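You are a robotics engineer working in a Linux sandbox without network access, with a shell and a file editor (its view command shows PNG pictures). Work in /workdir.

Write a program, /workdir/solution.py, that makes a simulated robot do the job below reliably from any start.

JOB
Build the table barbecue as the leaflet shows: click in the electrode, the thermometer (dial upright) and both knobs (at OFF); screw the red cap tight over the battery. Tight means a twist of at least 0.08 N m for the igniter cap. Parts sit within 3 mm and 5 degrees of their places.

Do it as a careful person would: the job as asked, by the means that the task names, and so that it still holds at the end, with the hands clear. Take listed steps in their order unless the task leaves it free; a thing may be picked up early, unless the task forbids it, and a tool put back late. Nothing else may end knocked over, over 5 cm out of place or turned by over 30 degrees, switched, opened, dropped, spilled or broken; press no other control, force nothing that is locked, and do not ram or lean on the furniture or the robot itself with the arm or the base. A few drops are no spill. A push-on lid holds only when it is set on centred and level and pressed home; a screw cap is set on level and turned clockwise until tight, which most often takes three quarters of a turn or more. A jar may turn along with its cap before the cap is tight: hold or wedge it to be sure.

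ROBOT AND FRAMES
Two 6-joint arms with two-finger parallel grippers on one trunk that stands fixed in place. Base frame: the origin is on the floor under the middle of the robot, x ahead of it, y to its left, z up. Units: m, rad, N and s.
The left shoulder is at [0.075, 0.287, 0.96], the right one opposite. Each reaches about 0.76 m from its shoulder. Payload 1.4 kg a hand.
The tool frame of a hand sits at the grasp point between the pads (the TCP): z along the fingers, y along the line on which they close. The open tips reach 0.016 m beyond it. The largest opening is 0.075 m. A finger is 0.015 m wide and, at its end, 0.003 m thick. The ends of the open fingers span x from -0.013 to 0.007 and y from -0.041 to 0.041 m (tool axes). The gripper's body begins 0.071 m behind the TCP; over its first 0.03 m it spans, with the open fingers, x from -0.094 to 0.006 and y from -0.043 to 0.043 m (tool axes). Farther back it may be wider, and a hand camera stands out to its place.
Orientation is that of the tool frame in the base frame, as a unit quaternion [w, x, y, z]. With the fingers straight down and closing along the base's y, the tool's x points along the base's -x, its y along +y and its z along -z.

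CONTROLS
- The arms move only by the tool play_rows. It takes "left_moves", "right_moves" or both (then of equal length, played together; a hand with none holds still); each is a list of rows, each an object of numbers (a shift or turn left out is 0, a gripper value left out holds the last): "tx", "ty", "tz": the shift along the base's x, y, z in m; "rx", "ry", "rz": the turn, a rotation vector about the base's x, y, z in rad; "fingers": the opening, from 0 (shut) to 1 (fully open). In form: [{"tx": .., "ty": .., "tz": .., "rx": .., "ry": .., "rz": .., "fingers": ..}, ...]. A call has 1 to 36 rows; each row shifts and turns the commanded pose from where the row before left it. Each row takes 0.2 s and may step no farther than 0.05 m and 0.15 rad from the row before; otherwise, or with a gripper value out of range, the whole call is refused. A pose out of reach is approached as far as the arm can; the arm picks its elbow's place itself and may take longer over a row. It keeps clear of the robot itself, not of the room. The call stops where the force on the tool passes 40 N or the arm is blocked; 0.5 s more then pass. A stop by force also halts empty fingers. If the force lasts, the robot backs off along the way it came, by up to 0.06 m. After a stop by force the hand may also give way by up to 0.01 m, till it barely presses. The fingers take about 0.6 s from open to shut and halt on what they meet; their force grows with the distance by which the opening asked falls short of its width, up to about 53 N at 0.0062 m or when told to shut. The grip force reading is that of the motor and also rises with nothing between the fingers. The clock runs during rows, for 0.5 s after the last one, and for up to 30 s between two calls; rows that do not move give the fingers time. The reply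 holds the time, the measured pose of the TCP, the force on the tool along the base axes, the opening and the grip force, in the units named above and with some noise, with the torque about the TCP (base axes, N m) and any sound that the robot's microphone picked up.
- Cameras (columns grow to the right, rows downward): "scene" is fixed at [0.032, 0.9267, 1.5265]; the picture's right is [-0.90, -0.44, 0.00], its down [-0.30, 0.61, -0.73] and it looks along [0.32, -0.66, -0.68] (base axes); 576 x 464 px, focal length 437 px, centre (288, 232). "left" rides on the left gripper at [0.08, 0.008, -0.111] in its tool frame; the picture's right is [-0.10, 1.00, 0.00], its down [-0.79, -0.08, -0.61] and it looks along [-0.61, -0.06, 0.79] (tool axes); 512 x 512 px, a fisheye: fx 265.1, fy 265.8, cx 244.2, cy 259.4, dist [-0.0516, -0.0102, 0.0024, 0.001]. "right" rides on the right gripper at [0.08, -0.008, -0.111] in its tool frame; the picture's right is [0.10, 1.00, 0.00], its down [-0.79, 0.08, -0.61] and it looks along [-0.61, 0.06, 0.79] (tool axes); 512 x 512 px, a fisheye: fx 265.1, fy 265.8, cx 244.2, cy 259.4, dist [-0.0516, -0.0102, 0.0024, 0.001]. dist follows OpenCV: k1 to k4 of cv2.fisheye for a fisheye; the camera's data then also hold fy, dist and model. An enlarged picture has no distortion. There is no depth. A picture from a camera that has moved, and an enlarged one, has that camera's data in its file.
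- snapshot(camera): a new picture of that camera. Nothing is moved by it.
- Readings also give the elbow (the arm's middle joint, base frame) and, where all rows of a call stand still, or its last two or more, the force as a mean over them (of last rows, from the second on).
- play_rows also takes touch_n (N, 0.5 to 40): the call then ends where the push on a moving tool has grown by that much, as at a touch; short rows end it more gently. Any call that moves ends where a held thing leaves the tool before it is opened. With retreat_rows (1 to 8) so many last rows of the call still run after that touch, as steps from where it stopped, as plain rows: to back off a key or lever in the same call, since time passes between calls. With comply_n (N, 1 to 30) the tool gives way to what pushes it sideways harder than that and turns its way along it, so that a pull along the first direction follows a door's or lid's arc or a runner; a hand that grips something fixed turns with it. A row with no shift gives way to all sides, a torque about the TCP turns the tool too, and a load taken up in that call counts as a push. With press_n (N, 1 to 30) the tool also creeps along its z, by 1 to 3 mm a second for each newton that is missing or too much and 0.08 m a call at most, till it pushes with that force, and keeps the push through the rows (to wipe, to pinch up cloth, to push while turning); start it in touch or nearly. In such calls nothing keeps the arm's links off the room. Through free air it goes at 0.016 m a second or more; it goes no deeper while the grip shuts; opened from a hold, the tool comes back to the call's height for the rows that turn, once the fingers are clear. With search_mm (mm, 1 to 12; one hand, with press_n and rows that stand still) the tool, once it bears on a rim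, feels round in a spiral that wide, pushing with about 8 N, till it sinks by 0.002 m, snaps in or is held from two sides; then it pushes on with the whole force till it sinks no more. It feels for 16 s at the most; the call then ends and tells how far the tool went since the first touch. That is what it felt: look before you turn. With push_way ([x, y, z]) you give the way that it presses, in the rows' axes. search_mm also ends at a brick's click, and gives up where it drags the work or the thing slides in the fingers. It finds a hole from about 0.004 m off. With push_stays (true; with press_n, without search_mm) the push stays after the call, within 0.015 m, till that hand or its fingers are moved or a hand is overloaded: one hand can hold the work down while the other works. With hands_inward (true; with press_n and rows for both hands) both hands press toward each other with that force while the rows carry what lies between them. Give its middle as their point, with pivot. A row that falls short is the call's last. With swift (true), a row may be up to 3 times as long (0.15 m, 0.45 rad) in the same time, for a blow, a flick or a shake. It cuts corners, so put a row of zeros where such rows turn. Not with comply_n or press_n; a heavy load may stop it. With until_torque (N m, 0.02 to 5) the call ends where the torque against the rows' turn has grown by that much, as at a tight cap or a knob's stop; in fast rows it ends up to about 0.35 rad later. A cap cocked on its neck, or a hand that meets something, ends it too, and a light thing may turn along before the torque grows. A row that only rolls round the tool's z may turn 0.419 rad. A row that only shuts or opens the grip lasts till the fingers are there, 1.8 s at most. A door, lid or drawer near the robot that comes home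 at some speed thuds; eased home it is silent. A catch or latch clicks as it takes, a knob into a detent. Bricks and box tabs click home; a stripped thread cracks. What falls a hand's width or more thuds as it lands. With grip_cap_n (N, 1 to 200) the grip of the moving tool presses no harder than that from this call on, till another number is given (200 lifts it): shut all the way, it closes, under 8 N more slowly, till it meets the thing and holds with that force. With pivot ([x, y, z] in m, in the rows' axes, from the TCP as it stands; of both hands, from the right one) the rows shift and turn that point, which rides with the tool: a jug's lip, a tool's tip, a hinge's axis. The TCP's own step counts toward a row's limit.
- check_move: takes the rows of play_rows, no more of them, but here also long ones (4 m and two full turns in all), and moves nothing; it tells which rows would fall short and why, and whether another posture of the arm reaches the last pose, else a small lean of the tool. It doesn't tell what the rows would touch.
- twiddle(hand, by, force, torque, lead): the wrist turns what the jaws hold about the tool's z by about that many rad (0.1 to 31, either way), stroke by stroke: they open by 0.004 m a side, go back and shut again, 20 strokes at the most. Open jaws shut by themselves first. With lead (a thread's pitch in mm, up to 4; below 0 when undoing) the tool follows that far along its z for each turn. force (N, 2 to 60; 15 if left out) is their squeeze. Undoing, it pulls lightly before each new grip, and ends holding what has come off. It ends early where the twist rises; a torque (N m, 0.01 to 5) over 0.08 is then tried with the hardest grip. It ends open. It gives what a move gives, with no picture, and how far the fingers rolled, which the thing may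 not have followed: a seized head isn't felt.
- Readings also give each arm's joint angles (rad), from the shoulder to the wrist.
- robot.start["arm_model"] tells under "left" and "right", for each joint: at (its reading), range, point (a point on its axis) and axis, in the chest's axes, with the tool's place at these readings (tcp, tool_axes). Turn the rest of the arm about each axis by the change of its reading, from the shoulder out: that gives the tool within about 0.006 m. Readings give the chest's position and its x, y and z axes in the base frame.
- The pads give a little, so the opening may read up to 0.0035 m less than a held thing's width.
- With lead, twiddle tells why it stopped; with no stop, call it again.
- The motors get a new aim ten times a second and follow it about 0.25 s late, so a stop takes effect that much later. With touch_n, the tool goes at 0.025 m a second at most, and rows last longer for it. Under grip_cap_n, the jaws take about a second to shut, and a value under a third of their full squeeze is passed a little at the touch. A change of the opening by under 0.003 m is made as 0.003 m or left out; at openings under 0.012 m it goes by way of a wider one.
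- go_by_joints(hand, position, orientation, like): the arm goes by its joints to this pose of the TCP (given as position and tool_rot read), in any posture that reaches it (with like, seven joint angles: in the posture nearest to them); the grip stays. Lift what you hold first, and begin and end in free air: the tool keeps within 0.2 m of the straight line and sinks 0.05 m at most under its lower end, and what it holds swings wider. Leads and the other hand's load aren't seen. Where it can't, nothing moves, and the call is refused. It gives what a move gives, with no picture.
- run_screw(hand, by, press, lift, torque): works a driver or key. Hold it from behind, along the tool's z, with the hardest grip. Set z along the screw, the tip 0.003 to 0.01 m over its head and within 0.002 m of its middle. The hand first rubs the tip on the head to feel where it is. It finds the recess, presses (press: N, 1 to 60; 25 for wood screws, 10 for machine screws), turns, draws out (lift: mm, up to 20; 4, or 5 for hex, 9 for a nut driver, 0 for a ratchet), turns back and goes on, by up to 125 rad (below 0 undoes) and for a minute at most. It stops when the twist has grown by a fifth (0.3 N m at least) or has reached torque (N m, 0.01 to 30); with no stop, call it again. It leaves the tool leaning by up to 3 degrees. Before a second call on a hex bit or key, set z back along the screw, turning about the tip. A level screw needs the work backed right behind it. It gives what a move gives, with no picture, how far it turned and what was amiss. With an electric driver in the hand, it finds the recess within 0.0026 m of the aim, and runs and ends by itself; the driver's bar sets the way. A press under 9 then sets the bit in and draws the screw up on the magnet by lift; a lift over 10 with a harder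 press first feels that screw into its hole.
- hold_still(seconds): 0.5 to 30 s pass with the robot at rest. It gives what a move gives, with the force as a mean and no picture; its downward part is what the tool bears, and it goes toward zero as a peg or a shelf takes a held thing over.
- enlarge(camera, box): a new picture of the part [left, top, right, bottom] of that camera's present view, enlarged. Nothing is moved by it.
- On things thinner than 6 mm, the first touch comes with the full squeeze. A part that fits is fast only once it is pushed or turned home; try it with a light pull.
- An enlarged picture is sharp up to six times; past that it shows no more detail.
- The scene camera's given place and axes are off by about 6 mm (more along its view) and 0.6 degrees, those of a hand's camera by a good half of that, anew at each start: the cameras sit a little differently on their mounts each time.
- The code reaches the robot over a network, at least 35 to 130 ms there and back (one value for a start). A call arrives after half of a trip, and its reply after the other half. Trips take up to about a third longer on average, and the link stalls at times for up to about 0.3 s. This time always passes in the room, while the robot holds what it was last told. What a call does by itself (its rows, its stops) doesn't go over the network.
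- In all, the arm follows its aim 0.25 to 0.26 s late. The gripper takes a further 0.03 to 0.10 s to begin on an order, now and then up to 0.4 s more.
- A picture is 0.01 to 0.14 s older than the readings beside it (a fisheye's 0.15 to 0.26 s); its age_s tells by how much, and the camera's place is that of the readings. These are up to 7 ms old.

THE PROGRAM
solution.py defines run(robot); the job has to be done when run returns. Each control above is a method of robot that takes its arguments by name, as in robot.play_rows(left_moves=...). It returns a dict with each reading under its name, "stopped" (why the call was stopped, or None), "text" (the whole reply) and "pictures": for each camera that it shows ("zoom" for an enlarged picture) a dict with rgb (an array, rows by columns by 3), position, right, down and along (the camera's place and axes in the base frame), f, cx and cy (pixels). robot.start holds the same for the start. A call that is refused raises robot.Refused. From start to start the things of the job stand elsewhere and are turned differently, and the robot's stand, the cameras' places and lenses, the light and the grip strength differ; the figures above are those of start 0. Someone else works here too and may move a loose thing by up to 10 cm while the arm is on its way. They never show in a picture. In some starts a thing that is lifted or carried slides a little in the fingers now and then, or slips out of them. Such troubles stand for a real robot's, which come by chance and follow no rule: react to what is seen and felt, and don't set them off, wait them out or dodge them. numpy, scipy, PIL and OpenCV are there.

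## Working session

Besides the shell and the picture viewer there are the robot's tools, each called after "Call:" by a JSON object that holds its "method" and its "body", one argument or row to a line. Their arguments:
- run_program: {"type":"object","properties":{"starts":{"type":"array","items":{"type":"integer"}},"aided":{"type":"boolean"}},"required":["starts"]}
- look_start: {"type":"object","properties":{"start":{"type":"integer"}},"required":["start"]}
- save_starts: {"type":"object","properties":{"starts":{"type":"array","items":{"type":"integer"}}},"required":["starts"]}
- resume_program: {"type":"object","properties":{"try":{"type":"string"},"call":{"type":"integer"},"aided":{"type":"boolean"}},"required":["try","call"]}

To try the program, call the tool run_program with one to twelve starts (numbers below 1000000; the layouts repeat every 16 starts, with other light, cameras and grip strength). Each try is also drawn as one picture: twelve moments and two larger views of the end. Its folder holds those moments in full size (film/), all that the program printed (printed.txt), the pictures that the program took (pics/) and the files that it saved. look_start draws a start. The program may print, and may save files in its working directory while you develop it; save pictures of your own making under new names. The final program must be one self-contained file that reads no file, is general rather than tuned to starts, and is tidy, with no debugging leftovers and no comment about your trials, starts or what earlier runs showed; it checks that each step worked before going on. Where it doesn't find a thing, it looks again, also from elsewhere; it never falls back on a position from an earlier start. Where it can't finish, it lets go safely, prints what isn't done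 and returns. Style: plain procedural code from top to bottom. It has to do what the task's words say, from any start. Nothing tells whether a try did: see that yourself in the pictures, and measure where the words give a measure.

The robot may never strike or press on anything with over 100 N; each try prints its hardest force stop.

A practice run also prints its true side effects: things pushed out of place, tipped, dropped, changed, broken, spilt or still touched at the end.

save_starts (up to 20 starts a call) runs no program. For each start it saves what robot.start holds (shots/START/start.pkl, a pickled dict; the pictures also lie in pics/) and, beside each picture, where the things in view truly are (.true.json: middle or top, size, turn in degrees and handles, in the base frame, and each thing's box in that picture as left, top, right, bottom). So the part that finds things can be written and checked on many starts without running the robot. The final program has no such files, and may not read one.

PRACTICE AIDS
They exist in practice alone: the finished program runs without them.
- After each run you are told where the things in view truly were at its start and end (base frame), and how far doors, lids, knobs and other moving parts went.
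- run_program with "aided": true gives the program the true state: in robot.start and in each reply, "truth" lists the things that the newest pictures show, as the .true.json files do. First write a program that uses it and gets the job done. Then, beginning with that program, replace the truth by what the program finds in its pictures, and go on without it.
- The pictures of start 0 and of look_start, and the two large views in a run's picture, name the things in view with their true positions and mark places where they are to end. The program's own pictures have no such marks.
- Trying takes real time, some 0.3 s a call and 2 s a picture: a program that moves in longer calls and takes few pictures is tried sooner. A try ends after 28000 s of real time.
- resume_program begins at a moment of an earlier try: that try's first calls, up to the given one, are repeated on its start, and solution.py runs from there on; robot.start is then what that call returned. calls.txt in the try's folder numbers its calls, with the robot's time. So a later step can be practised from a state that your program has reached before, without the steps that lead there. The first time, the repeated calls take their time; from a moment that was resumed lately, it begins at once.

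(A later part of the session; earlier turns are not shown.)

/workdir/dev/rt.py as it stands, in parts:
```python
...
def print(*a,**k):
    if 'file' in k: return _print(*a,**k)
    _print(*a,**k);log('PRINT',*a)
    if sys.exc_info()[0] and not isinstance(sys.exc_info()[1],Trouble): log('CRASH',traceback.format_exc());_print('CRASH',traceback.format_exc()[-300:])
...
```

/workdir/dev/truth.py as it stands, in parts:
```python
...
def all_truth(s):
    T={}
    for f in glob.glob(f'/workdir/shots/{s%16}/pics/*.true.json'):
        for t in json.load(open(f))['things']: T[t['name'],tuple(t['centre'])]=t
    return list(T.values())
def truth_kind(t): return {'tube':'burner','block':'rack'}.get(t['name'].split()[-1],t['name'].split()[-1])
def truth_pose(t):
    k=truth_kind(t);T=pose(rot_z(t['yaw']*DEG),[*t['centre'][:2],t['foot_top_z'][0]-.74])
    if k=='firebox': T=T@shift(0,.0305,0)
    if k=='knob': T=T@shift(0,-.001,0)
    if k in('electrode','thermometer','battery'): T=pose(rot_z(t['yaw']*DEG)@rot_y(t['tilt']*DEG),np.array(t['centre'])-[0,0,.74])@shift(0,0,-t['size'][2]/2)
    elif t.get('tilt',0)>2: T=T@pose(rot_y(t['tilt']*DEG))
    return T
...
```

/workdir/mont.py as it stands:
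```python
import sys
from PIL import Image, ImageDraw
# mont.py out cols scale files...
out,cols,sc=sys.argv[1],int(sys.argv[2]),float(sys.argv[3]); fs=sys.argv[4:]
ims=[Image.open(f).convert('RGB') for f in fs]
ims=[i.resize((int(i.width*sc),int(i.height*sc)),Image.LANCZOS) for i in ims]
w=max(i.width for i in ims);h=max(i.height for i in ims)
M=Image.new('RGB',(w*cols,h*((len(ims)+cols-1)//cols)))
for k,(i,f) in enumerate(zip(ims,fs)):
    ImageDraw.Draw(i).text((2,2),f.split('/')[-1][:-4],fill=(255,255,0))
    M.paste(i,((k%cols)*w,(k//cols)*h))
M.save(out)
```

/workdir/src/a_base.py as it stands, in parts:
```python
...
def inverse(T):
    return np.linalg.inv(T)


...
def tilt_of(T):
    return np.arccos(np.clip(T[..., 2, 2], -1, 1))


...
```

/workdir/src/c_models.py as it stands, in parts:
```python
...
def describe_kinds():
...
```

```bash
cd /workdir && cat dev/ed.py dev/h_full.py && sed -n 1,200p dev/rt.py | cut -c1-170 | head -230; cat build.py; cat dev/bench.sh; ls dev/var
```

```text
def sub(f,a,b):
    f='/workdir/'+(f if '.' in f else 'src/'+f+'.py');s=open(f).read();assert s.count(a)==1,(f,a,s.count(a));open(f,'w').write(s.replace(a,b))
def redef(f,name,text):
    """replace a top-level def by new text"""
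    import re
    f='/workdir/'+(f if '.' in f else 'src/'+f+'.py');s=open(f).read();m=re.search(r'^def '+name+r'\(.*?(?=^\S|\Z)',s,re.S|re.M);assert m,name
    tail='\n\n\n' if m.end()<len(s) else '\n\n\n'
    open(f,'w').write(s[:m.start()]+(text.strip('\n')+tail if text.strip() else '')+s[m.end():])
exec(open('/workdir/dev/rt.py').read())
def run(robot):
    DEV['quiet']=True;dev_run(robot,whole)
import glob,pickle,time,sys,json,traceback,os
for _f in sorted(glob.glob('/workdir/src/[a-z]_*.py')): exec(compile(open(_f).read(),_f,'exec'))
exec(open('/workdir/dev/truth.py').read())
np.set_printoptions(precision=1,suppress=True,linewidth=170)
DEV=dict(calls=0,t=0,truth={},depth=0,pic=0,t0=time.time(),seat=None)
def log(*a):
    with open('log.txt','a') as f: print(f"{DEV['calls']:4d} {DEV['t']:5.0f}"+' '*DEV['depth'],*a,file=f)
def fmt(s): return ' '.join(f'{v:.1f}' for v in s[:3]/MM)+' |'+' '.join(f'{v:.1f}' for v in s[3:]/DEG)
class Proxy:
    def __init__(s,r): s.r=r;s.start=r.start;s.Refused=r.Refused
    def __getattr__(s,n):
        def f(**k):
            if n=='play_rows' and DEV.get('drop'):
                h,at=DEV['drop'];rows=k.get(h+'_moves')
                if not load_of(h) or 'press_n' in k: DEV['drop']=None
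                elif rows and DEV['t']+.2*len(rows)>at:
                    DEV['drop']=None;i=max(int((at-DEV['t'])/.2),0);rows=[dict(r) for r in (rows+[{}]*3)[:i+3]];rows[i]['fingers']=min((ARMS[h]['gap']+.009)/WIDEST,1)
                    log('INJECT',load_of(h),'held at',middle_of(load_of(h))/MM);f(**{h+'_moves':rows});rep=f(**{h+'_moves':[{'fingers':0},{},{}]});return dict(rep,stopped
            rep=getattr(s.r,n)(**k);DEV['calls']+=1;DEV['t']=rep.get('time_s',DEV['t']);DEV['last']=rep
            if rep.get('truth'): DEV['truth']=rep['truth']
            DEV.setdefault('rec',[]).append((DEV['calls'],n,k,{a:b for a,b in rep.items() if a not in('pictures','truth')}))
            if n not in('snapshot','enlarge'):
                h=k.get('hand') or ('left' if 'left_moves' in k else 'right');ex={a:b for a,b in k.items() if 'moves' not in a}
                odd={a:b for a,b in rep.items() if not a.startswith(('left_','right_','chest','stops so','stopped in','hardest')) and 'joints allow' not in a and a not in
                DEV['odd']={a:str(b)[:70] for a,b in odd.items() if a!='stopped'};odd={a:str(b)[:90] for a,b in odd.items()}
                if not DEV.get('quiet'): log('.',n[:4],h[0],len(k.get(h+'_moves',[])),ex or '',np.array(rep[h+'_position'])*1000,'F',np.round(rep.get(h+'_mean force',rep[
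            return rep
        return f
def traced(name,show=lambda *a,**k:'',after=None):
    g=globals();f=g[name]
    def w(*a,**k):
        log(name.upper(),show(*a,**k));DEV['depth']+=1
        try:
            r=f(*a,**k)
            if after: after(r,*a,**k)
            return r
        except Trouble as e: log('TROUBLE',name,e);raise
        finally: DEV['depth']-=1
    g[name]=w
_picture=picture
def flush_picture():
    l=DEV.pop('lens',None)
    if l is None: return
    os.makedirs('ov',exist_ok=True);C=l['C']
    im=l['rgb'].copy();sc=1.5 if 'dist' in l else 1.0
    im=cv2.resize(im,None,fx=sc,fy=sc,interpolation=cv2.INTER_CUBIC)
    for u,col in l['marks']:
        u=(u*sc).astype(int);im[u[:,1],u[:,0]]=col
    if 'dist' in l: im=im[30:560,40:710]
    cv2.imwrite(f"ov/{l['n']:04d}.png",im[...,::-1])
    pickle.dump(l['state'],open(f"ov/{l['n']:04d}.pkl",'wb'))
def state(): return pickle.dumps(dict(NODES=NODES,LOSSES=LOSSES,LOST=LOST,FALLEN=FALLEN,ARMS={h:{k:(v if k!='lens' else {a:b for a,b in v.items() if a not in('rgb','tones
def picture(hand,around=None):
    flush_picture();l=_picture(hand,around);l['n']=DEV['calls']
    DEV['lens']=dict(l,C=where(hand+' camera'),marks=[],state=(dict(l,truth=DEV['truth']),state()));return l
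_sight=sight
def sight(*a,**k):
    DEV['fit']=r=_sight(*a,**k);return r
_observe=observe
def observe(name,lens,*a,**k):
    cam=lens['hand']+' camera';before=inverse(where(cam))@where(name);r=_observe(name,lens,*a,**k);f=DEV['fit'];C=where(cam)
    if r is not None:
        log('see',name,lens.get('n'),'W' if 'dist' in lens else 'Z',r,f"{f['score']:.2f} {f['count']}",fmt(step_to(C@before,where(name))))
        if DEV.get('lens',{}).get('n')==lens.get('n'):
            B=inverse(C);e=edge_points(lens,kind_of(name)['mesh'],B@where(name),[(m,B@S) for m,S in in_the_way(name)],3)
            DEV['lens']['marks'].append((e['pixel'],(255,0,0) if not r else (255,255,0) if name in('firebox',) else (255,0,255)))
    return r
def true_rel(name,host):
    T={}
    for n in(name,host):
        c=[t for t in DEV['truth'] if truth_kind(t)==NODES[n]['kind']]
        if not c: return None
        T[n]=min((truth_pose(t) for t in c),key=lambda A:norm(A[:3,3]-(inverse(where('table'))@where(n))[:3,3]))
    return inverse(T[host])@T[name]
def tell(name,seat):
    T=true_rel(name,host_of(name))
    log('SEAT',name,'believed',fmt(seat_error(name,seat)),' true','' if T is None else f"{(T[:3,3]-seat[:3,3])/MM} tilt {tilt_of(T)/DEG:.0f} yaw {wrap(yaw_of(T)-yaw_of(se
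def save(tag):
    log('friction',*[ARMS[h]['friction']/DEG*10 for h in HANDS]);flush_picture();os.makedirs('st',exist_ok=True);open(f"st/{DEV['calls']}.pkl",'wb').write(state());log('S
def put_back(d):
    for k,v in d.items():
        if k=='LOSSES': LOSSES[:]=v
        else:
            if k=='NODES': NODES.clear()
            globals()[k].update(v)
    for h in HANDS:
        if load_of(h) and h+' grip camera' not in NODES: set_grip_camera(load_of(h),h)
def restore(path):
    d=pickle.load(open(path,'rb'))
    RIG['surveyed']=True
    put_back(d)
    for n in things(): NODES[n].setdefault('seat',None);NODES[n].setdefault('astray',False)
    for a in ARMS.values(): a.setdefault('flank',np.zeros(6));a.setdefault('lag',np.zeros(6))
    DEV['calls']=int(os.path.basename(path)[:-4])
traced('travel',lambda h,T,*a,**k:f'{h} {np.round(T[:3,3]*1000)} tilt {180-tilt_of(T)/DEG:.0f}')
traced('take',lambda n,p:f"{n} {p['hand']} cost {p['cost']:.1f}",lambda r,n,p:r and (log('held',fmt(step_to(inverse(p['tool']),NODES[n]['T']))),save('took '+n)))
traced('set_down',lambda n,h,s:f'{n} {h} {s[:3,3]*1000}',lambda r,n,*a:save('down '+n))
traced('feed_in',lambda n,r:n+f' roll {tilt_of(r)/DEG:.0f}')
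traced('make_fast',lambda n,s,r:n,lambda r,n,s,_:(tell(n,s),save('put '+n)))
def REPORT_MARKS(n,l,c,m): log('marks',n,l.get('n'),f'facing {c:.2f} peak {m.max()-np.median(m):.2f} at {wrap(m.argmax()*DEG)/DEG:.0f}')
for _n in('push_aside','set_upright','screw_tight','press_home','find_marks','check_seated','lose','search','back_off','recover','find_firebox_anew','reach_back','find_fa
_print=print
def print(*a,**k):
    if 'file' in k: return _print(*a,**k)
    _print(*a,**k);log('PRINT',*a)
    if sys.exc_info()[0] and not isinstance(sys.exc_info()[1],Trouble): log('CRASH',traceback.format_exc());_print('CRASH',traceback.format_exc()[-300:])
_assemble=assemble
def assemble():
    log('FOUND',*['%s %.0f/%.0f;'%((n,)+truth_error(NODES[n]['kind'],where(n))) for n in things() if n!='stand' and NODES[n]['parent']=='table'],'stand',(where('stand')[:
    for h in HANDS: log(h,ARMS[h]['errors'][:9]/DEG,fmt(step_to(ARMS[h]['mount'],NODES[h+' camera']['T'])))
    pickle.dump(DEV.get('cands'),open('cands.pkl','wb'));save('survey');_assemble()
whole=run
_las=look_at_seat
def look_at_seat(n,s,*a,**k): r=_las(n,s,*a,**k);tell(n,s);return r
traced('let_go',lambda n,*a:n)
def _wrap_aim(name):
    f=globals()[name]
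    def w(hand,aim,points,*a,**k):
        old=DEV.get('aim');DEV['aim']=aim;c=DEV['calls'];b=offset_to(hand,aim,points);DEV['depth']+=2
        try: r=f(hand,aim,points,*a,**k)
        finally: DEV['depth']-=2;DEV['aim']=old
        log(name,DEV['calls']-c,'calls',-b/MM,'->',-offset_to(hand,aim,points)/MM,'rot',step_to(aim,where(hand))[3:]/DEG);return r
    globals()[name]=w
_wrap_aim('home_in');_wrap_aim('lower')
_shove=shove
def shove(hand,points,move,wrist=(0,0,0)):
    q0=DEV.get('quiet');DEV['quiet']=True;p=carry(where(hand),points).mean(0);_shove(hand,points,move,wrist);DEV['quiet']=q0;aim=DEV.get('aim')
    log('>',move/MM,*(['w',np.array(wrist)/DEG] if any(wrist) else []),'did',(carry(where(hand),points).mean(0)-p)/MM,*(['at',-offset_to(hand,aim,points)/MM] if aim is no
def aided_start(robot,s):
    begin_belief(robot.start);enter_truth(all_truth(s),s,2)
    for h in HANDS: log('fingers',h,find_own_fingers(h,dict(ARMS[h]['lens'],hand=h)))
    for i,(h,x,y,turn) in enumerate([('left',-.24,0,0),('left',-.37,-.13,-.4),('left',-.36,.28,0),('left',-.22,-.02,-.9),('right',-.25,-.05,.3),('right',-.36,-.2,0),('rig
        travel(h,view_of(h,carry(where('stand'),np.array([x,y,.03])),turn));l=picture(h)
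        observe('firebox',l,1,16 if i in(0,4) else 5)
        for k in('grate','hood','cap','knob','cup','tent'):
            for n in things(k): observe(n,l)
        log('fingers',h,find_own_fingers(h,l))
    for h in HANDS: log(h,ARMS[h]['errors'][:9]/DEG,fmt(step_to(ARMS[h]['mount'],NODES[h+' camera']['T'])))
    save('survey')
def dev_run(robot,job):
    RIG['robot']=Proxy(robot);describe_kinds()
    try: job(RIG['robot'])
    except Exception: log(traceback.format_exc());print(traceback.format_exc()[-60:])
    finally: flush_picture();pickle.dump(DEV.get('rec'),open('rec.pkl','wb'))
def layout(): return int(os.getcwd().split('start')[-1].split('_')[0])%16
def restore_ov(run,n):
    l,st=pickle.load(open(glob.glob(f'/workdir/runs/{run}*')[0]+f'/ov/{n:04d}.pkl','rb'))
    put_back(pickle.loads(st))
    DEV['calls']=n

def REPORT_FALLEN(n,b,views,pool):
    k=n.split()[0];log('fallen',n,f"m {b['merit']:.2f} r {b['rank']:.2f} pool {len(pool)} at",mid_of(k,b['T'])/MM,f"tilt {tilt_of(b['T'])/DEG:.0f}",'true',[(t['centre'],t
    os.makedirs('ov',exist_ok=True);ims=[]
    for v in views:
        l=sharpest(n,b['T'],v);e=edge_points(l,KINDS[k]['mesh'],inverse(l['outlook'][0])@b['T'],[],3);im=l['rgb'].copy();u=e['pixel'].astype(int);im[u[:,1],u[:,0]]=(255,0
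    cv2.imwrite(f"ov/fallen{DEV['calls']}.png",np.hstack(ims)[...,::-1])
    pickle.dump((n,[[{a:c for a,c in l.items() if a not in('odds','tones')} for l in v] for v in views],[(r,[v is o for v in views].index(True)) for r,o in pool],state(),
def mid_of(k,T): return carry(T,(KINDS[k]['shell']['low']+KINDS[k]['shell']['high'])/2)
def truth_error(k,T):
    TT=[(truth_kind(t),raised(truth_pose(t),.74)) for t in list(DEV['truth'])+all_truth(layout())]
    if things('firebox') and k!='firebox': T=next(A for a,A in TT if a=='firebox')@inverse(where('firebox'))@T
    c=[A for a,A in TT if a==k]
    if not c: return np.nan,np.nan
    A=min(c,key=lambda A:norm(mid_of(k,A)-mid_of(k,T)));lie=abs(A[2,2])<.9
    return norm(mid_of(k,A)-mid_of(k,T))/MM,(np.arccos(np.clip(A[:3,2]@T[:3,2],-1,1)) if KINDS[k]['turns']==ROUND else min(norm(step_to(T,B)[3:]) for B in alike(KINDS[k],
def REPORT(name,lens,r):
    k=name.split()[0]
    try: e,a=truth_error(k,r['T'])
    except Exception: e=a=np.nan
    log('cand',name,lens.get('n'),'Z' if 'box' in lens else 'W',f"m {r['merit']:.2f} s {r['score']:.2f} c {r['colour']:.2f} b {r['bare']:.2f} v {r['shown']:.2f} err {e:.0
    DEV.setdefault('cands',[]).append(dict(name=name,n=lens.get('n'),zoom='box' in lens,e=e,a=a,**{k:r[k] for k in('merit','score','colour','bare','shown','T','guess')}))
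_scan=scan
def scan(h):
    _scan(h);log('stand now',(where('stand')[:2,3]-ROOM[layout()]-np.array([.0124,.0064]))/MM,'missing',len(missing()))

_choose=choose_part;SKIP=[]
def odd_truth():
    for t in DEV['truth']:
        k=truth_kind(t)
        if k in SEATS:
            T=truth_pose(t)
            if not any(truth_kind(u)==k and norm(truth_pose(u)[:3,3]-T[:3,3])<.004 for u in all_truth(layout())) and not any(NODES[n]['seat'] is not None and norm(middle_
def choose_part(k,s):
    try: return _choose(k,s)
    except Trouble:
        save('notfound');SKIP.append((k,s));raise
_open=open_seats
def open_seats(): return [(k,s) for k,s in _open() if not any(k==a and s is b for a,b in SKIP)]
_survey=survey
def survey(rounds,wanted): _survey(rounds if rounds[0]==0 else rounds[:DEV.get('rounds',1)],wanted)
_scan2=scan
def scan(h):
    _scan2(h)
    if LOST: odd_truth()

_grasp=grasp;DICE=np.random.default_rng(int(time.time()))
def grasp(name,plan):
    r=_grasp(name,plan)
    if r and NODES[name]['origin']!=None and not started_now(name) and DICE.random()<DEV.get('p',{}).get(NODES[name]['kind'],DEV.get('p',{}).get('all',0)) and DEV.get('dr
        DEV['drop']=(plan['hand'],DEV['t']+DICE.uniform(1.8,8));DEV['drops']=DEV.get('drops',0)+1
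import glob,re,sys
s='\n\n\n'.join(open(f).read().strip('\n') for f in sorted(glob.glob('/workdir/src/[a-z]_*.py')))+'\n'
s=re.sub(r'^ *REPORT\w*\(.*\n','',s,flags=re.M)
open(sys.argv[1] if len(sys.argv)>1 else '/workdir/solution.py','w').write(s)
print(len(s.splitlines()),'lines; longest',max(map(len,s.splitlines())))
# bench.sh variant kinds
python dev/t83.py dev/var/$1.py /tmp/$1a.pkl "$2" 051_start70 051_start60 050_start64 049_start57 046_start52 049_start62 &
python dev/t83.py dev/var/$1.py /tmp/$1b.pkl "$2" 051_start71 051_start72 050_start65 048_start59 049_start63 050_start67; wait
n2.py
n3.py
new.py
o2.py
old.py
```

```bash
cd /workdir && cp -r src bak/src_052 && grep -n "echoes" src/*.py | cut -c1-220; W=170 ./lg 052_start80 1425 1545 | head -90
```

```text
src/c_models.py:185:    return dict(mesh=solid(pieces[0]), shell=shell(pieces[1]), turns=turns, rests=rests, echoes=[])
src/c_models.py:243:    KINDS["grate"]["echoes"] = [shift(s * x, s * y, 0) for x, y in MM * np.array([(48.4, 0), (11.4, 0), (4.8, 0), (0, 6.4)])
src/c_models.py:245:    KINDS["tent"]["echoes"] = [shift(0, y * MM, 0) for y in (-18, -9, 9, 18)]
src/h_sight.py:70:        for echo in facts["echoes"]:
1425 2517 > [-0.1 0.4 -4.] did [-0.4 1.1 -3.7] at [-0.2 0.5 9.8] F [-1.1 0.1 0.9] 
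1426 2518 > [0.1 -0.3 -4.] did [1.2 -0.7 -4.2] at [1. -0.2 5.5] F [-1.4 0.8 0.6] 
1427 2520 > [-0.6 0.1 -4.] w [-0.3 0. -0.] did [-1.7 0.4 -3.3] at [-0.7 0.2 2.2] F [-1.6 0.6 1.2] 
1428 2521 > [0.4 -0.1 -2.7] w [-0.5 0. -0.] did [-0.1 -0.1 -2.7] at [-0.9 0.1 -0.5] F [-1. 0.3 0.6] 
1428 2521 lower 4 calls [0.1 -0.7 13.5] -> [-0.9 0.1 -0.5] rot [0.6 0.3 -0.3]
1429 2522 TROUBLE take the fingers missed it
1429 2522 PRINT thermometer: the fingers missed it
1429 2522 RECOVER thermometer
1429 2522 BACK_OFF right
1435 2531 TRAVEL right [409. 143. 959.] tilt 40
1438 2538 see firebox 1438 W True 0.68 232 4.2 -1.4 2.4 |0.0 -0.4 -0.3
1438 2538 see stand 1438 W True 0.80 63 0.5 1.9 0.8 |0.0 -0.2 0.2
1438 2538 stand now [-2.2 -3.3] missing 1
1438 2538 TRAVEL right [338. -46. 905.] tilt 0
1440 2543 see rack 1440 W True 0.76 241 -0.1 1.8 -0.6 |0.2 0.1 0.1
1440 2543 see stand 1440 W True 0.73 40 -0.2 0.1 -0.4 |-0.0 0.0 0.0
1440 2543 cand knob 2 1440 W m 1.08 s 0.76 c 0.82 b 0.67 v 1.00 err 1 1
1441 2543 marks knob 2 1441 facing 0.86 peak 0.45 at 0
1441 2543 cand knob 2 1441 Z m 1.12 s 0.79 c 0.82 b 0.64 v 1.00 err 4 1
1441 2543 stand now [-2.2 -3.3] missing 1
1441 2543 TAKE thermometer right cost 5.7
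1441 2543 PRINT thermometer: 'kind'
1441 2543 CRASH Traceback (most recent call last):
 File "/workdir/src/m_job.py", line 203, in assemble
 fit_part(choose_part(kind_name, seat), seat)
 ~~~~~~~~^^^^^^^^^^^^^^^^^^^^^^^^^^^^^^^^^^^^
 File "/workdir/src/m_job.py", line 129, in fit_part
 plan = plan_move(name, seat) if holder_of(name) else pick_up(name, seat)
 ~~~~~~~^^^^^^^^^^^^
 File "/workdir/src/m_job.py", line 109, in pick_up
 if not take(name, plan):
 ~~~~^^^^^^^^^^^^
 File "<string>", line 34, in w
 File "/workdir/src/k_handle.py", line 113, in take
 if not grasp(name, plan):
 ~~~~~^^^^^^^^^^^^
 File "<string>", line 198, in grasp
 File "/workdir/src/k_handle.py", line 71, in grasp
 hand, gap = plan["hand"], opening_for(name, plan)
 ~~~~~~~~~~~^^^^^^^^^^^^
 File "/workdir/src/k_handle.py", line 20, in opening_for
 gaps = plan["width"] + np.linspace(kind_of(name)["slack"], 7 * MM, 4)
 ~~~~~~~^^^^^^
 File "/workdir/src/f_world.py", line 207, in kind_of
 return KINDS[NODES[name]["kind"]]
 ~~~~~~~~~~~^^^^^^^^
KeyError: 'kind'

1441 2543 RECOVER thermometer
1441 2543 BACK_OFF right
1442 2545 TRAVEL right [366. 150. 985.] tilt 40
1444 2548 see firebox 1444 W True 0.76 231 4.5 0.6 4.8 |0.3 -0.5 -0.3
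1444 2548 see stand 1444 W True 0.82 93 0.3 1.2 1.0 |-0.0 -0.1 0.1
1444 2548 cand thermometer 1444 W m 0.18 s 0.31 c -0.31 b 0.21 v 0.80 err 930 55
1444 2548 cand thermometer 1444 W m 0.42 s 0.37 c 0.27 b -0.20 v 1.00 err 398 153
1444 2548 cand thermometer 1444 W m 0.49 s 0.43 c 0.16 b -0.03 v 1.00 err 400 88
1445 2548 marks thermometer 1445 facing -0.41 peak 0.02 at 147
1445 2548 marks thermometer 1445 facing -0.05 peak 0.11 at -77
1445 2548 marks thermometer 1445 facing -0.41 peak 0.02 at -9
1445 2548 marks thermometer 1445 facing -0.87 peak 0.04 at -7
1445 2548 cand thermometer 1445 Z m 0.42 s 0.45 c 0.01 b -0.13 v 1.00 err 393 88
1445 2548 stand now [-2.2 -3.2] missing 1
1445 2548 SEARCH ['firebox', 'thermometer']
1445 2548 TRAVEL left [434. 196. 994.] tilt 11
1445 2548 TRAVEL right [230. -490. 890.] tilt 0
1449 2560 see firebox 1449 W True 0.68 263 0.6 0.3 0.4 |-0.0 -0.1 0.2
1449 2560 see stand 1449 W True 0.83 65 0.4 2.7 1.4 |0.1 -0.1 0.4
1449 2560 cand thermometer 1449 W m 0.00 s 0.47 c -0.37 b -0.56 v 0.31 err 88 82
1449 2560 cand thermometer 1449 W m 0.70 s 0.62 c 0.36 b -0.22 v 0.97 err 417 156
1450 2560 marks thermometer 1450 facing -0.00 peak 0.05 at 177
1450 2560 marks thermometer 1450 facing -0.46 peak 0.02 at -21
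1450 2560 cand thermometer 1450 Z m 0.51 s 0.41 c 0.25 b 0.02 v 0.97 err 418 157
1450 2560 cand thermometer 1449 W m 0.49 s 0.43 c 0.33 b -0.24 v 1.00 err 831 56
1451 2560 marks thermometer 1451 facing -0.20 peak 0.02 at -84
1451 2560 marks thermometer 1451 facing -0.69 peak 0.03 at -54
1451 2560 marks thermometer 1451 facing -0.44 peak 0.05 at -51
1451 2560 cand thermometer 1451 Z m 0.27 s 0.28 c 0.15 b -0.23 v 1.00 err 801 95
1451 2560 cand thermometer 1449 W m 0.49 s 0.47 c 0.28 b -0.31 v 1.00 err 785 93
1452 2560 marks thermometer 1452 facing -0.68 peak 0.03 at -40
1452 2560 marks thermometer 1452 facing -0.00 peak 0.05 at 110
1452 2560 marks thermometer 1452 facing -0.53 peak 0.01 at -41
1452 2560 cand thermometer 1452 Z m 0.63 s 0.57 c 0.18 b -0.04 v 0.99 err 794 35
1452 2560 stand now [-2.2 -3.2] missing 0
1452 2560 PLAN_FETCH thermometer
1452 2560 PRINT thermometer: there is no way to hold it
1452 2560 RECOVER thermometer
1452 2560 BACK_OFF left
1453 2565 TRAVEL left [457. 194. 984.] tilt 17
1455 2567 see firebox 1455 W True 0.76 252 0.7 -0.4 0.3 |-0.1 -0.1 0.1
1455 2567 see stand 1455 W True 0.81 60 -0.5 -1.0 -1.2 |-0.0 0.1 -0.1
```

```bash
cd /workdir && sed -n 150,247p src/c_models.py | cut -c1-170; grep -n "thermometer" runs/052_start80/log.txt | grep -E "cand|FOUND" | cut -c1-140 | head -60
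```

```text
def thermometer_pieces():
    """The top of the dial is at +y."""
    arc = [(r * np.cos(a), r * np.sin(a)) for r, way in ((16.15, 1), (13.85, -1)) for a in np.linspace(0.79, 1.49, 4)[::way]]
    return ([lathe([(0.5, -0.8), (2.55, 3.2), (2.55, 24.25)], "steel", sides=12),
             lathe([(20, 24.25), (20, 34.25), (18.6, 36), (16.9, 36), (16.89, 36)], ["steel"] * 3 + ["black"], sides=32),
             turned(block(7.6, 0, 6.1, 0.6, 36, 36.1, "red"), rot_z(-2.4)),
             lathe([(1.5, 36), (1.5, 36.15)], "white", sides=8),
             loft([[(x, y, z) for x, y in arc] for z in (36, 36.05)], "lime")],
            [lathe([(2.5, 0), (2.5, 24)], "steel", sides=6), lathe([(20.3, 24), (20.3, 36)], "steel", sides=16)])


def pad_middle(pitch, overlap):
    """The point of the pad that lies this far over the lowest point of a finger that is tipped by pitch."""
    x, z = np.meshgrid(np.arange(-14, 7, 0.2), np.arange(-10, 16.1, 0.2))
    levels, back, front = np.array(FINGER)[:, :3].T
    pad = np.stack([x, 0 * x, z], -1)[(x >= np.interp(z, levels, back)) & (x <= np.interp(z, levels, front))]
    heights = pad @ pointing(0, pitch)[2]
    return pad[abs(heights - heights.min() - overlap) < 0.2].mean(0) * MM


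def grips(points, yaws, pitches, overlap, width, tilt=0, roll=0, price=0):
    """Ways to hold a thing by these points as it lies tilted by tilt; the fingertips pass the point by overlap."""
    ways = []
    for pitch in pitches:
        pad = pad_middle(pitch * DEG, overlap)
        for (point, extra), yaw in itertools.product(points, yaws):
            R = rot_y(-tilt * DEG) @ rot_x(roll * DEG) @ pointing(yaw * DEG, pitch * DEG)
            point = np.array(point) * MM
            ways.append((pose(R, point - R @ pad), point, width * MM, price + extra + (pitch / 50) ** 2))
    return ways


def kind(pieces, turns=1, rests=(np.eye(4),)):
    """turns is the order of its symmetry about z; rests are the poses in which it can lie on the table."""
    return dict(mesh=solid(pieces[0]), shell=shell(pieces[1]), turns=turns, rests=rests, echoes=[])


def part(pieces, turns, ways, slack, squeeze, rests=(np.eye(4),)):
    """A thing to be handled: the ways to hold it, how much wider the fingers open, and their force."""
    facts = kind(pieces, turns, rests)
    tools, points, widths, costs = map(np.array, zip(*ways))
    return dict(facts, tools=tools, points=points, widths=widths, costs=costs, slack=slack * MM, squeeze=squeeze,
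                shunned=np.zeros((2, len(costs))), pushes=0)


def lying(tilt, height, middle=0):
    return raised(pose(rot_y(tilt * DEG)), height * MM) @ shift(0, 0, -middle * MM)


def along(reach, height, price, count=5):
    return [((0, y, height), price * (y / reach) ** 2) for y in np.linspace(-reach, reach, count)]


# where a thing can be pinched whichever way up it lies: the points, the axis of the jaws (None: across a round
# thing), the width and how far the fingertips pass the point
PINCHES = {"electrode": [([((0, 0, 12), 0)], None, 12, 4.6)],
           "battery": [([((0, 0, 25), 0)], None, 14, 5.5), ([((0, 0, 25), 2)], 2, 50, 5)],
           "cap": [([((0, 0, 12), 0)], None, 30, 7), ([((0, 0, 12), 1)], 2, 24, 7)],
           "knob": [([((0, 0, 15), 0)], None, 31, 7), ([((0, 0, 12), 1)], 2, 24, 7)],
           "thermometer": [([((0, 0, 30), 0)], None, 40, 4.8)],
           "cup": [(along(34, 13, 0.5), 0, 55, 6), ([((x, y, 11), 0) for x in (-26, 26) for y in (-15, 0, 15)], 2, 22.6, 6)],
           "burner": [(along(22, 4.8, 0.6), 0, 19.8, 3.6), (along(22, 10.6, 0.6), 2, 21.2, 5)],
           "tent": [(along(60, 5, 1.5), 0, 50, 3.5), ([((0, y, 2.5), 1) for y in range(-60, 61, 30)], 0, 50, 2)]}
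ROUND = 24
LEANS, AROUND, ALONG, ACROSS = range(-40, 51, 5), range(0, 360, 15), (0, 180), (90, 270)
KINDS = {}


def describe_kinds():
    upright = np.eye(4)
    dial = [((0, 0, 30), 0)]
    handle = [((x, 12.4, 98), (x / 15) ** 2) for x in (-10, 0, 10)]
    KINDS.update(
        firebox=kind(firebox_pieces()), stand=kind(stand_pieces()), rack=kind(rack_pieces()),
        electrode=part(electrode_pieces(), ROUND, grips([((0, 0, 14), 0)], [0], LEANS, 7, 12)
                       + grips([((0, 0, 12), 0)], ALONG, LEANS, 4.6, 12, 90), 12, 30, (upright, lying(90, 6, 12))),
        cup=part(cup_pieces(), 2, grips(along(24, 16, 0.5), [90], LEANS, 8, 55)
                 + grips([((0, 48.5, 16), 0)], ALONG, LEANS, 6, 1, price=2), 14, 6),
        burner=part(burner_pieces(), 1, grips(along(22, 4.8, 0.6), ACROSS, LEANS, 3.6, 19.8), 14, 30),
        tent=part(tent_pieces(), 2, grips(along(68, 6, 4.1, 11), [90], LEANS, 4.8, 50), 14, 25),
        grate=part(grate_pieces(), 2, grips(along(10, 8, 1) + [((x, 0, 8), 3) for x in (-48.4, 48.4)], [90], LEANS, 6.5, 27.6),
                   15, 50),
        knob=part(knob_pieces(), 1, grips([((0, 0, 16), 0)], AROUND, range(-40, 41, 10), 7, 30), 14, 50),
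        battery=part(battery_pieces(), ROUND, grips([((0, 0, 44), 0)], [0], range(-40, 66, 5), 5.5, 14)
                     + grips([((0, 0, 30), 0)], ALONG, LEANS, 5.5, 14, 90), 16, 25, (upright, lying(90, 7, 25))),
        cap=part(cap_pieces(), ROUND, grips([((0, 0, 16), 0)], [0], LEANS, 8, 30), 14, 20),
        hood=part(hood_pieces(), 1, grips(handle, ALONG, range(-60, 61, 5), 12, 19.6)
                  + grips(handle, ALONG, LEANS, 12, 23, roll=40, price=2), 20, 50),
        thermometer=part(thermometer_pieces(), ROUND, grips(dial, [0], range(-60, 76, 5), 6, 40)
                         + grips(dial, ALONG, range(-25, 16, 5), 7, 40, 90, price=1)
                         + grips(dial, [0], LEANS, 4.8, 40, 180), 14, 30,
                         (lying(52, 0.9), lying(90, 20, 30), lying(180, 36))))
    KINDS["grate"]["echoes"] = [shift(s * x, s * y, 0) for x, y in MM * np.array([(48.4, 0), (11.4, 0), (4.8, 0), (0, 6.4)])
                                for s in (1, -1)]
    KINDS["tent"]["echoes"] = [shift(0, y * MM, 0) for y in (-18, -9, 9, 18)]


29:  22    32 cand thermometer 17 W m 0.00 s 0.49 c 0.09 b -0.89 v 0.59 err 201 8
30:  22    32 cand thermometer 17 W m 0.42 s 0.62 c -0.07 b -0.57 v 0.83 err 536 146
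31:  22    32 cand thermometer 17 W m 0.41 s 0.40 c 0.09 b -0.09 v 1.00 err 287 101
65:  30    60 cand thermometer 27 W m 0.40 s 0.45 c -0.11 b 0.46 v 1.00 err 76 86
66:  30    60 cand thermometer 27 W m 0.42 s 0.48 c 0.01 b -0.23 v 1.00 err 262 135
67:  30    60 cand thermometer 27 W m 0.62 s 0.61 c 0.02 b 0.26 v 0.93 err 243 77
70:  31    60 cand thermometer 31 Z m 0.45 s 0.46 c -0.03 b 0.26 v 0.94 err 247 79
93:  40    74 cand thermometer 36 W m -0.00 s 0.38 c -0.69 b -0.45 v 0.58 err 85 90
94:  40    74 cand thermometer 36 W m 0.00 s 0.56 c -0.05 b 0.61 v 0.71 err 63 122
95:  40    74 cand thermometer 36 W m 0.45 s 0.60 c -0.37 b 0.34 v 0.85 err 81 47
96:  40    74 cand thermometer 36 W m 0.46 s 0.61 c 0.09 b -0.64 v 0.88 err 139 38
111:  44    86 cand thermometer 42 W m 0.65 s 0.65 c 0.02 b 0.15 v 0.81 err 515 160
113:  45    86 cand thermometer 45 Z m 0.00 s 0.44 c -0.15 b -0.18 v 0.44 err 510 159
114:  45    86 cand thermometer 42 W m 0.29 s 0.30 c -0.04 b 0.36 v 1.00 err 520 14
115:  45    86 cand thermometer 42 W m 0.30 s 0.33 c -0.06 b 0.19 v 0.81 err 508 163
127:  47    97 cand thermometer 47 W m 0.00 s 0.39 c 0.39 b -0.92 v 0.52 err 919 94
128:  47    97 cand thermometer 47 W m 0.32 s 0.30 c 0.05 b 0.45 v 0.86 err 535 41
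129:  47    97 cand thermometer 47 W m 0.00 s 0.26 c 0.34 b -0.91 v 0.25 err 900 97
137:  53   112 cand thermometer 52 W m 0.23 s 0.34 c 0.10 b -0.50 v 0.95 err 829 117
138:  53   112 cand thermometer 52 W m 0.67 s 0.66 c 0.37 b -0.45 v 1.00 err 577 99
140:  54   112 cand thermometer 54 Z m 0.56 s 0.56 c 0.39 b -0.52 v 1.00 err 572 96
141:  54   112 cand thermometer 52 W m 0.48 s 0.44 c 0.11 b 0.48 v 1.00 err 268 94
144:  55   112 cand thermometer 55 Z m 0.53 s 0.45 c 0.19 b 0.40 v 1.00 err 270 97
152:  57   119 cand thermometer 57 W m 0.00 s 0.29 c -0.70 b 0.11 v 0.35 err 87 90
153:  57   119 cand thermometer 57 W m 0.47 s 0.48 c -0.03 b 0.77 v 1.00 err 75 85
154:  57   119 cand thermometer 57 W m 0.43 s 0.44 c -0.02 b 0.74 v 1.00 err 75 142
155:  57   119 cand thermometer 57 W m 0.42 s 0.46 c -0.08 b 0.67 v 1.00 err 67 125
168:  60   125 cand thermometer 60 W m 0.37 s 0.38 c 0.26 b -0.41 v 0.81 err 432 88
169:  60   125 cand thermometer 60 W m 0.00 s 0.41 c -0.22 b 0.15 v 0.60 err 283 46
170:  60   125 cand thermometer 60 W m 0.56 s 0.50 c 0.35 b -0.30 v 0.85 err 400 90
172:  61   125 cand thermometer 61 Z m 0.00 s 0.49 c 0.34 b -0.17 v 0.78 err 383 94
183:  63   130 cand thermometer 63 W m -0.16 s 0.15 c -0.78 b 0.38 v 1.00 err 50 92
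184:  63   130 cand thermometer 63 W m 0.72 s 0.82 c -0.27 b 0.69 v 1.00 err 101 83
187:  64   130 cand thermometer 64 Z m 0.62 s 0.74 c -0.29 b 0.72 v 1.00 err 103 80
347: 117   237 FOUND firebox 3/1; hood 3/0; grate 1 4/0; tent 1 3/1; tent 2 3/0; burner 1 4/0; cup 3/0; thermometer 95/80; knob 1 5/1; batte
2244:1444  2548  cand thermometer 1444 W m 0.18 s 0.31 c -0.31 b 0.21 v 0.80 err 930 55
2245:1444  2548  cand thermometer 1444 W m 0.42 s 0.37 c 0.27 b -0.20 v 1.00 err 398 153
2246:1444  2548  cand thermometer 1444 W m 0.49 s 0.43 c 0.16 b -0.03 v 1.00 err 400 88
2251:1445  2548  cand thermometer 1445 Z m 0.42 s 0.45 c 0.01 b -0.13 v 1.00 err 393 88
2258:1449  2560  cand thermometer 1449 W m 0.00 s 0.47 c -0.37 b -0.56 v 0.31 err 88 82
2259:1449  2560  cand thermometer 1449 W m 0.70 s 0.62 c 0.36 b -0.22 v 0.97 err 417 156
2262:1450  2560  cand thermometer 1450 Z m 0.51 s 0.41 c 0.25 b 0.02 v 0.97 err 418 157
2263:1450  2560  cand thermometer 1449 W m 0.49 s 0.43 c 0.33 b -0.24 v 1.00 err 831 56
2267:1451  2560  cand thermometer 1451 Z m 0.27 s 0.28 c 0.15 b -0.23 v 1.00 err 801 95
2268:1451  2560  cand thermometer 1449 W m 0.49 s 0.47 c 0.28 b -0.31 v 1.00 err 785 93
2272:1452  2560  cand thermometer 1452 Z m 0.63 s 0.57 c 0.18 b -0.04 v 0.99 err 794 35
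2288:1460  2574 cand thermometer 1459 W m 0.30 s 0.40 c -0.10 b -0.18 v 1.00 err 722 112
2289:1460  2574 cand thermometer 1459 W m 0.26 s 0.41 c 0.11 b -0.66 v 0.99 err 724 146
2290:1460  2574 cand thermometer 1459 W m 0.33 s 0.32 c 0.06 b -0.07 v 1.00 err 906 101
2299:1464  2581  cand thermometer 1464 W m 0.37 s 0.31 c 0.15 b 0.07 v 1.00 err 796 93
2300:1464  2581  cand thermometer 1464 W m 0.37 s 0.37 c 0.21 b -0.28 v 1.00 err 925 94
2301:1464  2581  cand thermometer 1464 W m 0.53 s 0.66 c 0.04 b -0.50 v 1.00 err 737 9
2305:1465  2581  cand thermometer 1465 Z m 0.25 s 0.38 c 0.01 b -0.45 v 1.00 err 736 8
2316:1473  2596  cand thermometer 1473 W m 0.00 s 0.52 c -0.39 b -0.17 v 0.50 err 90 82
2317:1473  2596  cand thermometer 1473 W m 0.50 s 0.64 c -0.17 b -0.26 v 0.96 err 415 160
2320:1474  2596  cand thermometer 1474 Z m 0.50 s 0.41 c 0.24 b 0.03 v 0.99 err 415 157
2321:1474  2596  cand thermometer 1473 W m 0.70 s 0.66 c 0.37 b -0.35 v 0.99 err 792 37
2325:1475  2596  cand thermometer 1475 Z m 0.42 s 0.37 c 0.16 b -0.07 v 0.99 err 791 35
2326:1475  2596  cand thermometer 1473 W m 0.00 s 0.80 c -0.54 b 0.09 v 0.41 err 380 28
2330:1477  2601  cand thermometer 1477 W m -0.04 s 0.38 c -0.37 b -0.88 v 0.93 err 81 82
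```

```bash
cd /workdir && cat dev/var/new.py | head -60; cat dev/t83.py | cut -c1-200; cat dev/t84.py | cut -c1-200; ls /tmp/*.pkl
```

```text
def prepare(n): set_grip_camera(n,holder_of(n))
# passive replay of held parts from lifting to seating: believed against true, picture by picture
import sys,re
exec(open('/workdir/dev/rt.py').read())
describe_kinds();log=lambda *a:0
exec(open(sys.argv[1]).read());out=[]
def sequences(run):
    L=open(run+'/log.txt').read().splitlines();seq=None
    for i,s in enumerate(L):
        m=re.search(r'SAVE took (.*) real',s)
        if m: 
            name=m[1];first=[int(x[1]) for t in L[max(i-8,0):i] if (x:=re.search(r'see '+name+r' (\d+) Z',t))][-1:];seq=(name,first,[]) if first else None
        if seq and (m:=re.search(r'see '+seq[0]+r' (\d+) [WZ]',s)) and int(m[1]) not in seq[1]: seq[1].append(int(m[1]))
        if seq and re.search(r'MAKE_FAST|SET_DOWN|TROUBLE',s):
            if len(seq[1])>2: yield seq[:2]
            seq=None
for run in sys.argv[4:]:
    run=glob.glob(f'runs/{run}*')[0];rec={c:(n,r) for c,n,k,r in pickle.load(open(run+'/rec.pkl','rb'))}
    for name,ns in sequences(run):
        if not re.match(sys.argv[3],name): continue
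        errs=[];at=None
        for n in ns[:9]:
            l,st=pickle.load(open(run+f'/ov/{n:04d}.pkl','rb'));DEV['truth']=l['truth']
            if at is None: put_back(pickle.loads(st));prepare(name)
            else:
                for c in range(at,n):
                    if rec[c][0] not in('snapshot','enlarge'): note_readings(rec[c][1])
            if at and 'dist' in l: take_bearings(l) if name!='thermometer' else observe('hood',l)
            try: check_load(name,l)
            except Trouble: errs.append([np.nan]*4);break
            T=true_rel(name,host_of(name))
            if at and T is not None:
                Bl=inverse(where(host_of(name)))@where(name);e=(Bl[:3,3]-T[:3,3])/MM
                if tilt_of(T)>1.5*DEG: e[2]=(carry(Bl,kind_of(name)['mesh']['points'])[:,2].min()-T[2,3])/MM
                errs.append(np.r_[e,(tilt_of(Bl)-tilt_of(T))/DEG])
            at=n
        if errs: out.append((run[5:],name,ns[0],np.array(errs)))
pickle.dump(out,open(sys.argv[2],'wb'))
import pickle,numpy as np,sys
np.set_printoptions(precision=1,suppress=True,linewidth=200)
V={v:{x[:3]:x[3] for k in 'ab' for x in pickle.load(open(f'/tmp/{v}{k}.pkl','rb'))} for v in sys.argv[1:]}
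keys=list(V[sys.argv[1]])
for k in keys:
    es=[V[v].get(k) for v in V]
    if any(e is None or not (abs(e[1:,:3]).max(initial=0)<2.6) for e in es): print(*k,*['| '+' '.join('%4.1f'%x for x in e[-1])+' max %.1f'%np.nanmax(abs(e[1:,:3]),initial=0) if e is not None else '| 
for v in V:
    for kind in ['cup','burner','tent','grate','hood','knob','battery','cap','elec','therm']:
        e=[x[1:] for k,x in V[v].items() if k[1].startswith(kind)]
        if e: e=np.vstack(e);print(v,kind,len(e),'rms',np.round(np.sqrt(np.nanmean(e**2,0)),2).tolist(),'mean',np.nanmean(e,0),'over 2.5:',(np.hypot(e[:,0],e[:,1])>2.5).sum(),(abs(e[:,2])>3).sum())
/tmp/A16.pkl
/tmp/A22.pkl
/tmp/C16.pkl
/tmp/C22.pkl
/tmp/R16.pkl
/tmp/R22.pkl
/tmp/a.pkl
/tmp/b.pkl
/tmp/d.pkl
/tmp/found16.pkl
/tmp/found17.pkl
/tmp/found18.pkl
/tmp/found19.pkl
/tmp/found20.pkl
/tmp/found21.pkl
/tmp/found22.pkl
/tmp/found24.pkl
/tmp/found25.pkl
/tmp/found28.pkl
/tmp/found29.pkl
/tmp/found30.pkl
/tmp/g_042_start38.pkl
/tmp/g_042_start44.pkl
/tmp/gref.pkl
/tmp/n2a.pkl
/tmp/n2b.pkl
/tmp/n3a.pkl
/tmp/n3b.pkl
/tmp/newa.pkl
/tmp/newb.pkl
/tmp/o2a.pkl
/tmp/o2b.pkl
/tmp/olda.pkl
/tmp/oldb.pkl
```

```bash
cd /workdir && grep -n "FOUND" runs/052_start80/log.txt | cut -c1-600; grep -n "thermometer" runs/052_start80/log.txt | grep -E "cand" | awk '$(NF-1)<30' | cut -c1-140 | head -20; python - <<'E'
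exec(open('/workdir/dev/rt.py').read())
describe_kinds()
for L in range(16):
    ts=all_truth(L)
    th=[t for t in ts if truth_kind(t)=='thermometer']; ra=[t for t in ts if truth_kind(t)=='rack']
    for t in th:
        T=truth_pose(t); print(L,'therm',T[:3,3]/MM,'tilt %.0f'%(tilt_of(T)/DEG), 'rack',[ (inverse(truth_pose(r))@T)[:3,3]/MM for r in ra], [ (inverse(truth_pose(r))@T)[:3,2] for r in ra])
E
```

```text
347: 117   237 FOUND firebox 3/1; hood 3/0; grate 1 4/0; tent 1 3/1; tent 2 3/0; burner 1 4/0; cup 3/0; thermometer 95/80; knob 1 5/1; battery 3/0; electrode 4/0; tent 3 3/1; rack 4/90; burner 2 4/0; grate 2 2/1; cap 5/0; stand [ 0.7 -6.5] MISSING ['knob 2']
2348:1482  2608  cand thermometer 1482 W m 0.63 s 0.64 c -0.02 b 0.49 v 0.85 err 3 89
2350:1483  2608  cand thermometer 1483 Z m 0.44 s 0.49 c -0.14 b 0.48 v 0.86 err 2 89
2386:1496  2635  cand thermometer 1496 W m 0.67 s 0.57 c 0.26 b 0.25 v 0.83 err 7 85
2390:1497  2635  cand thermometer 1497 Z m 0.43 s 0.48 c -0.12 b 0.45 v 1.00 err 9 89
2416:1505  2645  cand thermometer 1504 W m 0.63 s 0.58 c 0.13 b 0.45 v 1.00 err 7 91
2419:1506  2645  cand thermometer 1506 Z m 0.56 s 0.56 c 0.02 b 0.67 v 1.00 err 24 90
0 therm [ 363.2 -147.1   20. ] tilt 90 rack [] []
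1 therm [439.  18.  36.] tilt 180 rack [] []
2 therm [433. -32.  36.] tilt 180 rack [] []
3 therm [ 428.1 -148.9    5.1] tilt 6 rack [] []
4 therm [ 460. -148.    6.] tilt 0 rack [] []
5 therm [ 399. -237.    6.] tilt 0 rack [] []
6 therm [ 317.2 -197.9    0.9] tilt 52 rack [] []
7 therm [ 324. -199.    0.] tilt 0 rack [] []
8 therm [ 478.7 -239.8    5.1] tilt 5 rack [] []
9 therm [ 366. -116.    6.] tilt 0 rack [] []
10 therm [ 404. -178.    6.] tilt 0 rack [] []
11 therm [ 387. -270.    0.] tilt 0 rack [] []
12 therm [ 338. -217.    0.] tilt 0 rack [] []
13 therm [ 348.7 -248.2    0.9] tilt 52 rack [] []
14 therm [ 411. -129.    6.] tilt 0 rack [] []
15 therm [ 348. -157.    0.] tilt 0 rack [] []
```

```bash
cd /workdir && python mont.py v/a.png 3 0.7 runs/052_start80/ov/0057.png runs/052_start80/ov/0063.png runs/052_start80/ov/1440.png
```

```text
(no output)
```

View /workdir/v/a.png

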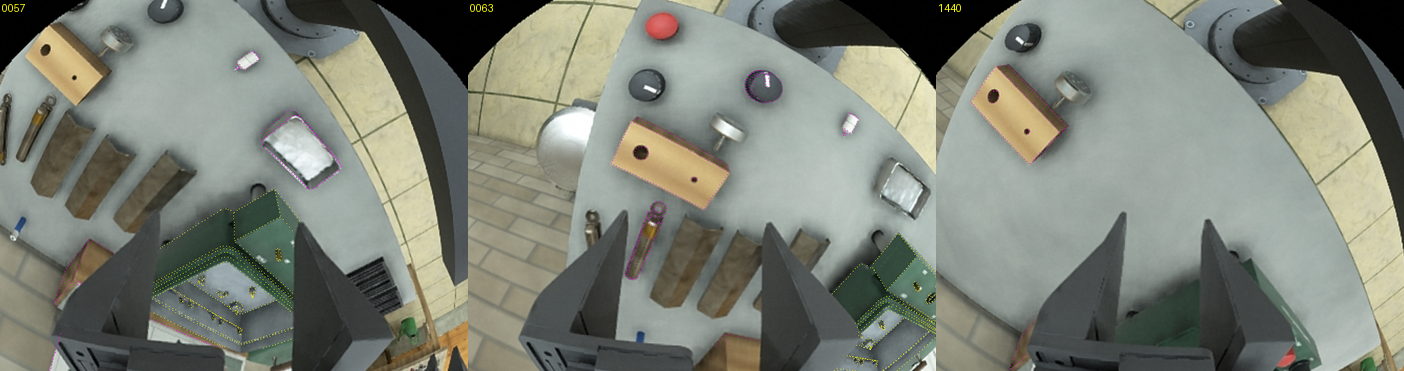

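```bash
cd /workdir && cat dev/truth.py | cut -c1-220 | head -40; python - <<'E'
exec(open('/workdir/dev/rt.py').read())
describe_kinds()
for t in all_truth(0):
    if 'therm' in str(t.get('name')) or 'rack' in str(t.get('name')) or 'block' in str(t.get('name')): print(t)
E
ls runs | grep -E "start(0|16|32|48|64|80)$"; grep -h "FOUND" runs/*start{16,32,48,64}/log.txt | grep -o "thermometer [0-9/]*"
```

```text
ROOM={0:(.716,.203),1:(.766,.253),2:(.766,.253),3:(.766,.203),4:(.766,.203),5:(.716,.103),6:(.616,.253),7:(.716,.203),8:(.766,.203),9:(.666,.203),10:(.716,.203),11:(.716,.253),12:(.666,.253),13:(.716,.153),14:(.716,.253)
STAND={0:(.232,.028),1:(.257,.013),2:(.28,.02),3:(.243,-.015),4:(.261,-.03),5:(.22,.003),6:(.209,.008),7:(.287,-.02),8:(.25,.013),9:(.218,.02),10:(.222,-.018),11:(.241,.036),12:(.252,.002),13:(.248,-.026),14:(.233,.024),
def all_truth(s):
    T={}
    for f in glob.glob(f'/workdir/shots/{s%16}/pics/*.true.json'):
        for t in json.load(open(f))['things']: T[t['name'],tuple(t['centre'])]=t
    return list(T.values())
def truth_kind(t): return {'tube':'burner','block':'rack'}.get(t['name'].split()[-1],t['name'].split()[-1])
def truth_pose(t):
    k=truth_kind(t);T=pose(rot_z(t['yaw']*DEG),[*t['centre'][:2],t['foot_top_z'][0]-.74])
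    if k=='firebox': T=T@shift(0,.0305,0)
    if k=='knob': T=T@shift(0,-.001,0)
    if k in('electrode','thermometer','battery'): T=pose(rot_z(t['yaw']*DEG)@rot_y(t['tilt']*DEG),np.array(t['centre'])-[0,0,.74])@shift(0,0,-t['size'][2]/2)
    elif t.get('tilt',0)>2: T=T@pose(rot_y(t['tilt']*DEG))
    return T
def enter_truth(tr,s,sd=1):
    RIG['surveyed']=True
    cnt={}
    for t in tr:
        k=truth_kind(t);cnt[k]=cnt.get(k,0)+1;n=k+(f' {cnt[k]}' if k in('burner','tent','grate','knob') else '')
        set_node(n,'table',truth_pose(t),doubt(sd,.1,.05,sd),kind=k,wander=WANDERS.get(k,ON_TABLE),seat=None)
        if k=='firebox': set_node('stand','table',shift(*ROOM[s%16],0)@shift(.0124,.0064,0),doubt(8,0,0,.5),kind='stand',wander=doubt(0,0,0,0))
{'name': 'hood thermometer', 'centre': [0.361, -0.165, 0.76], 'size': [0.04, 0.04, 0.036], 'yaw': -97.0, 'tilt': 90, 'foot_top_z': [0.732, 0.787], 'box': [95, 211, 118, 235]}
002_start0
004_start0
007_start0
012_start0
019_start16
040_start32
043_start48
050_start64
052_start80
thermometer 4/90
thermometer 4/90
thermometer 2/90
```

```bash
cd /workdir && python mont.py v/a.png 3 0.7 runs/052_start80/ov/1483.png runs/052_start80/ov/1497.png runs/052_start80/ov/1506.png
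```

```text
(no output)
```

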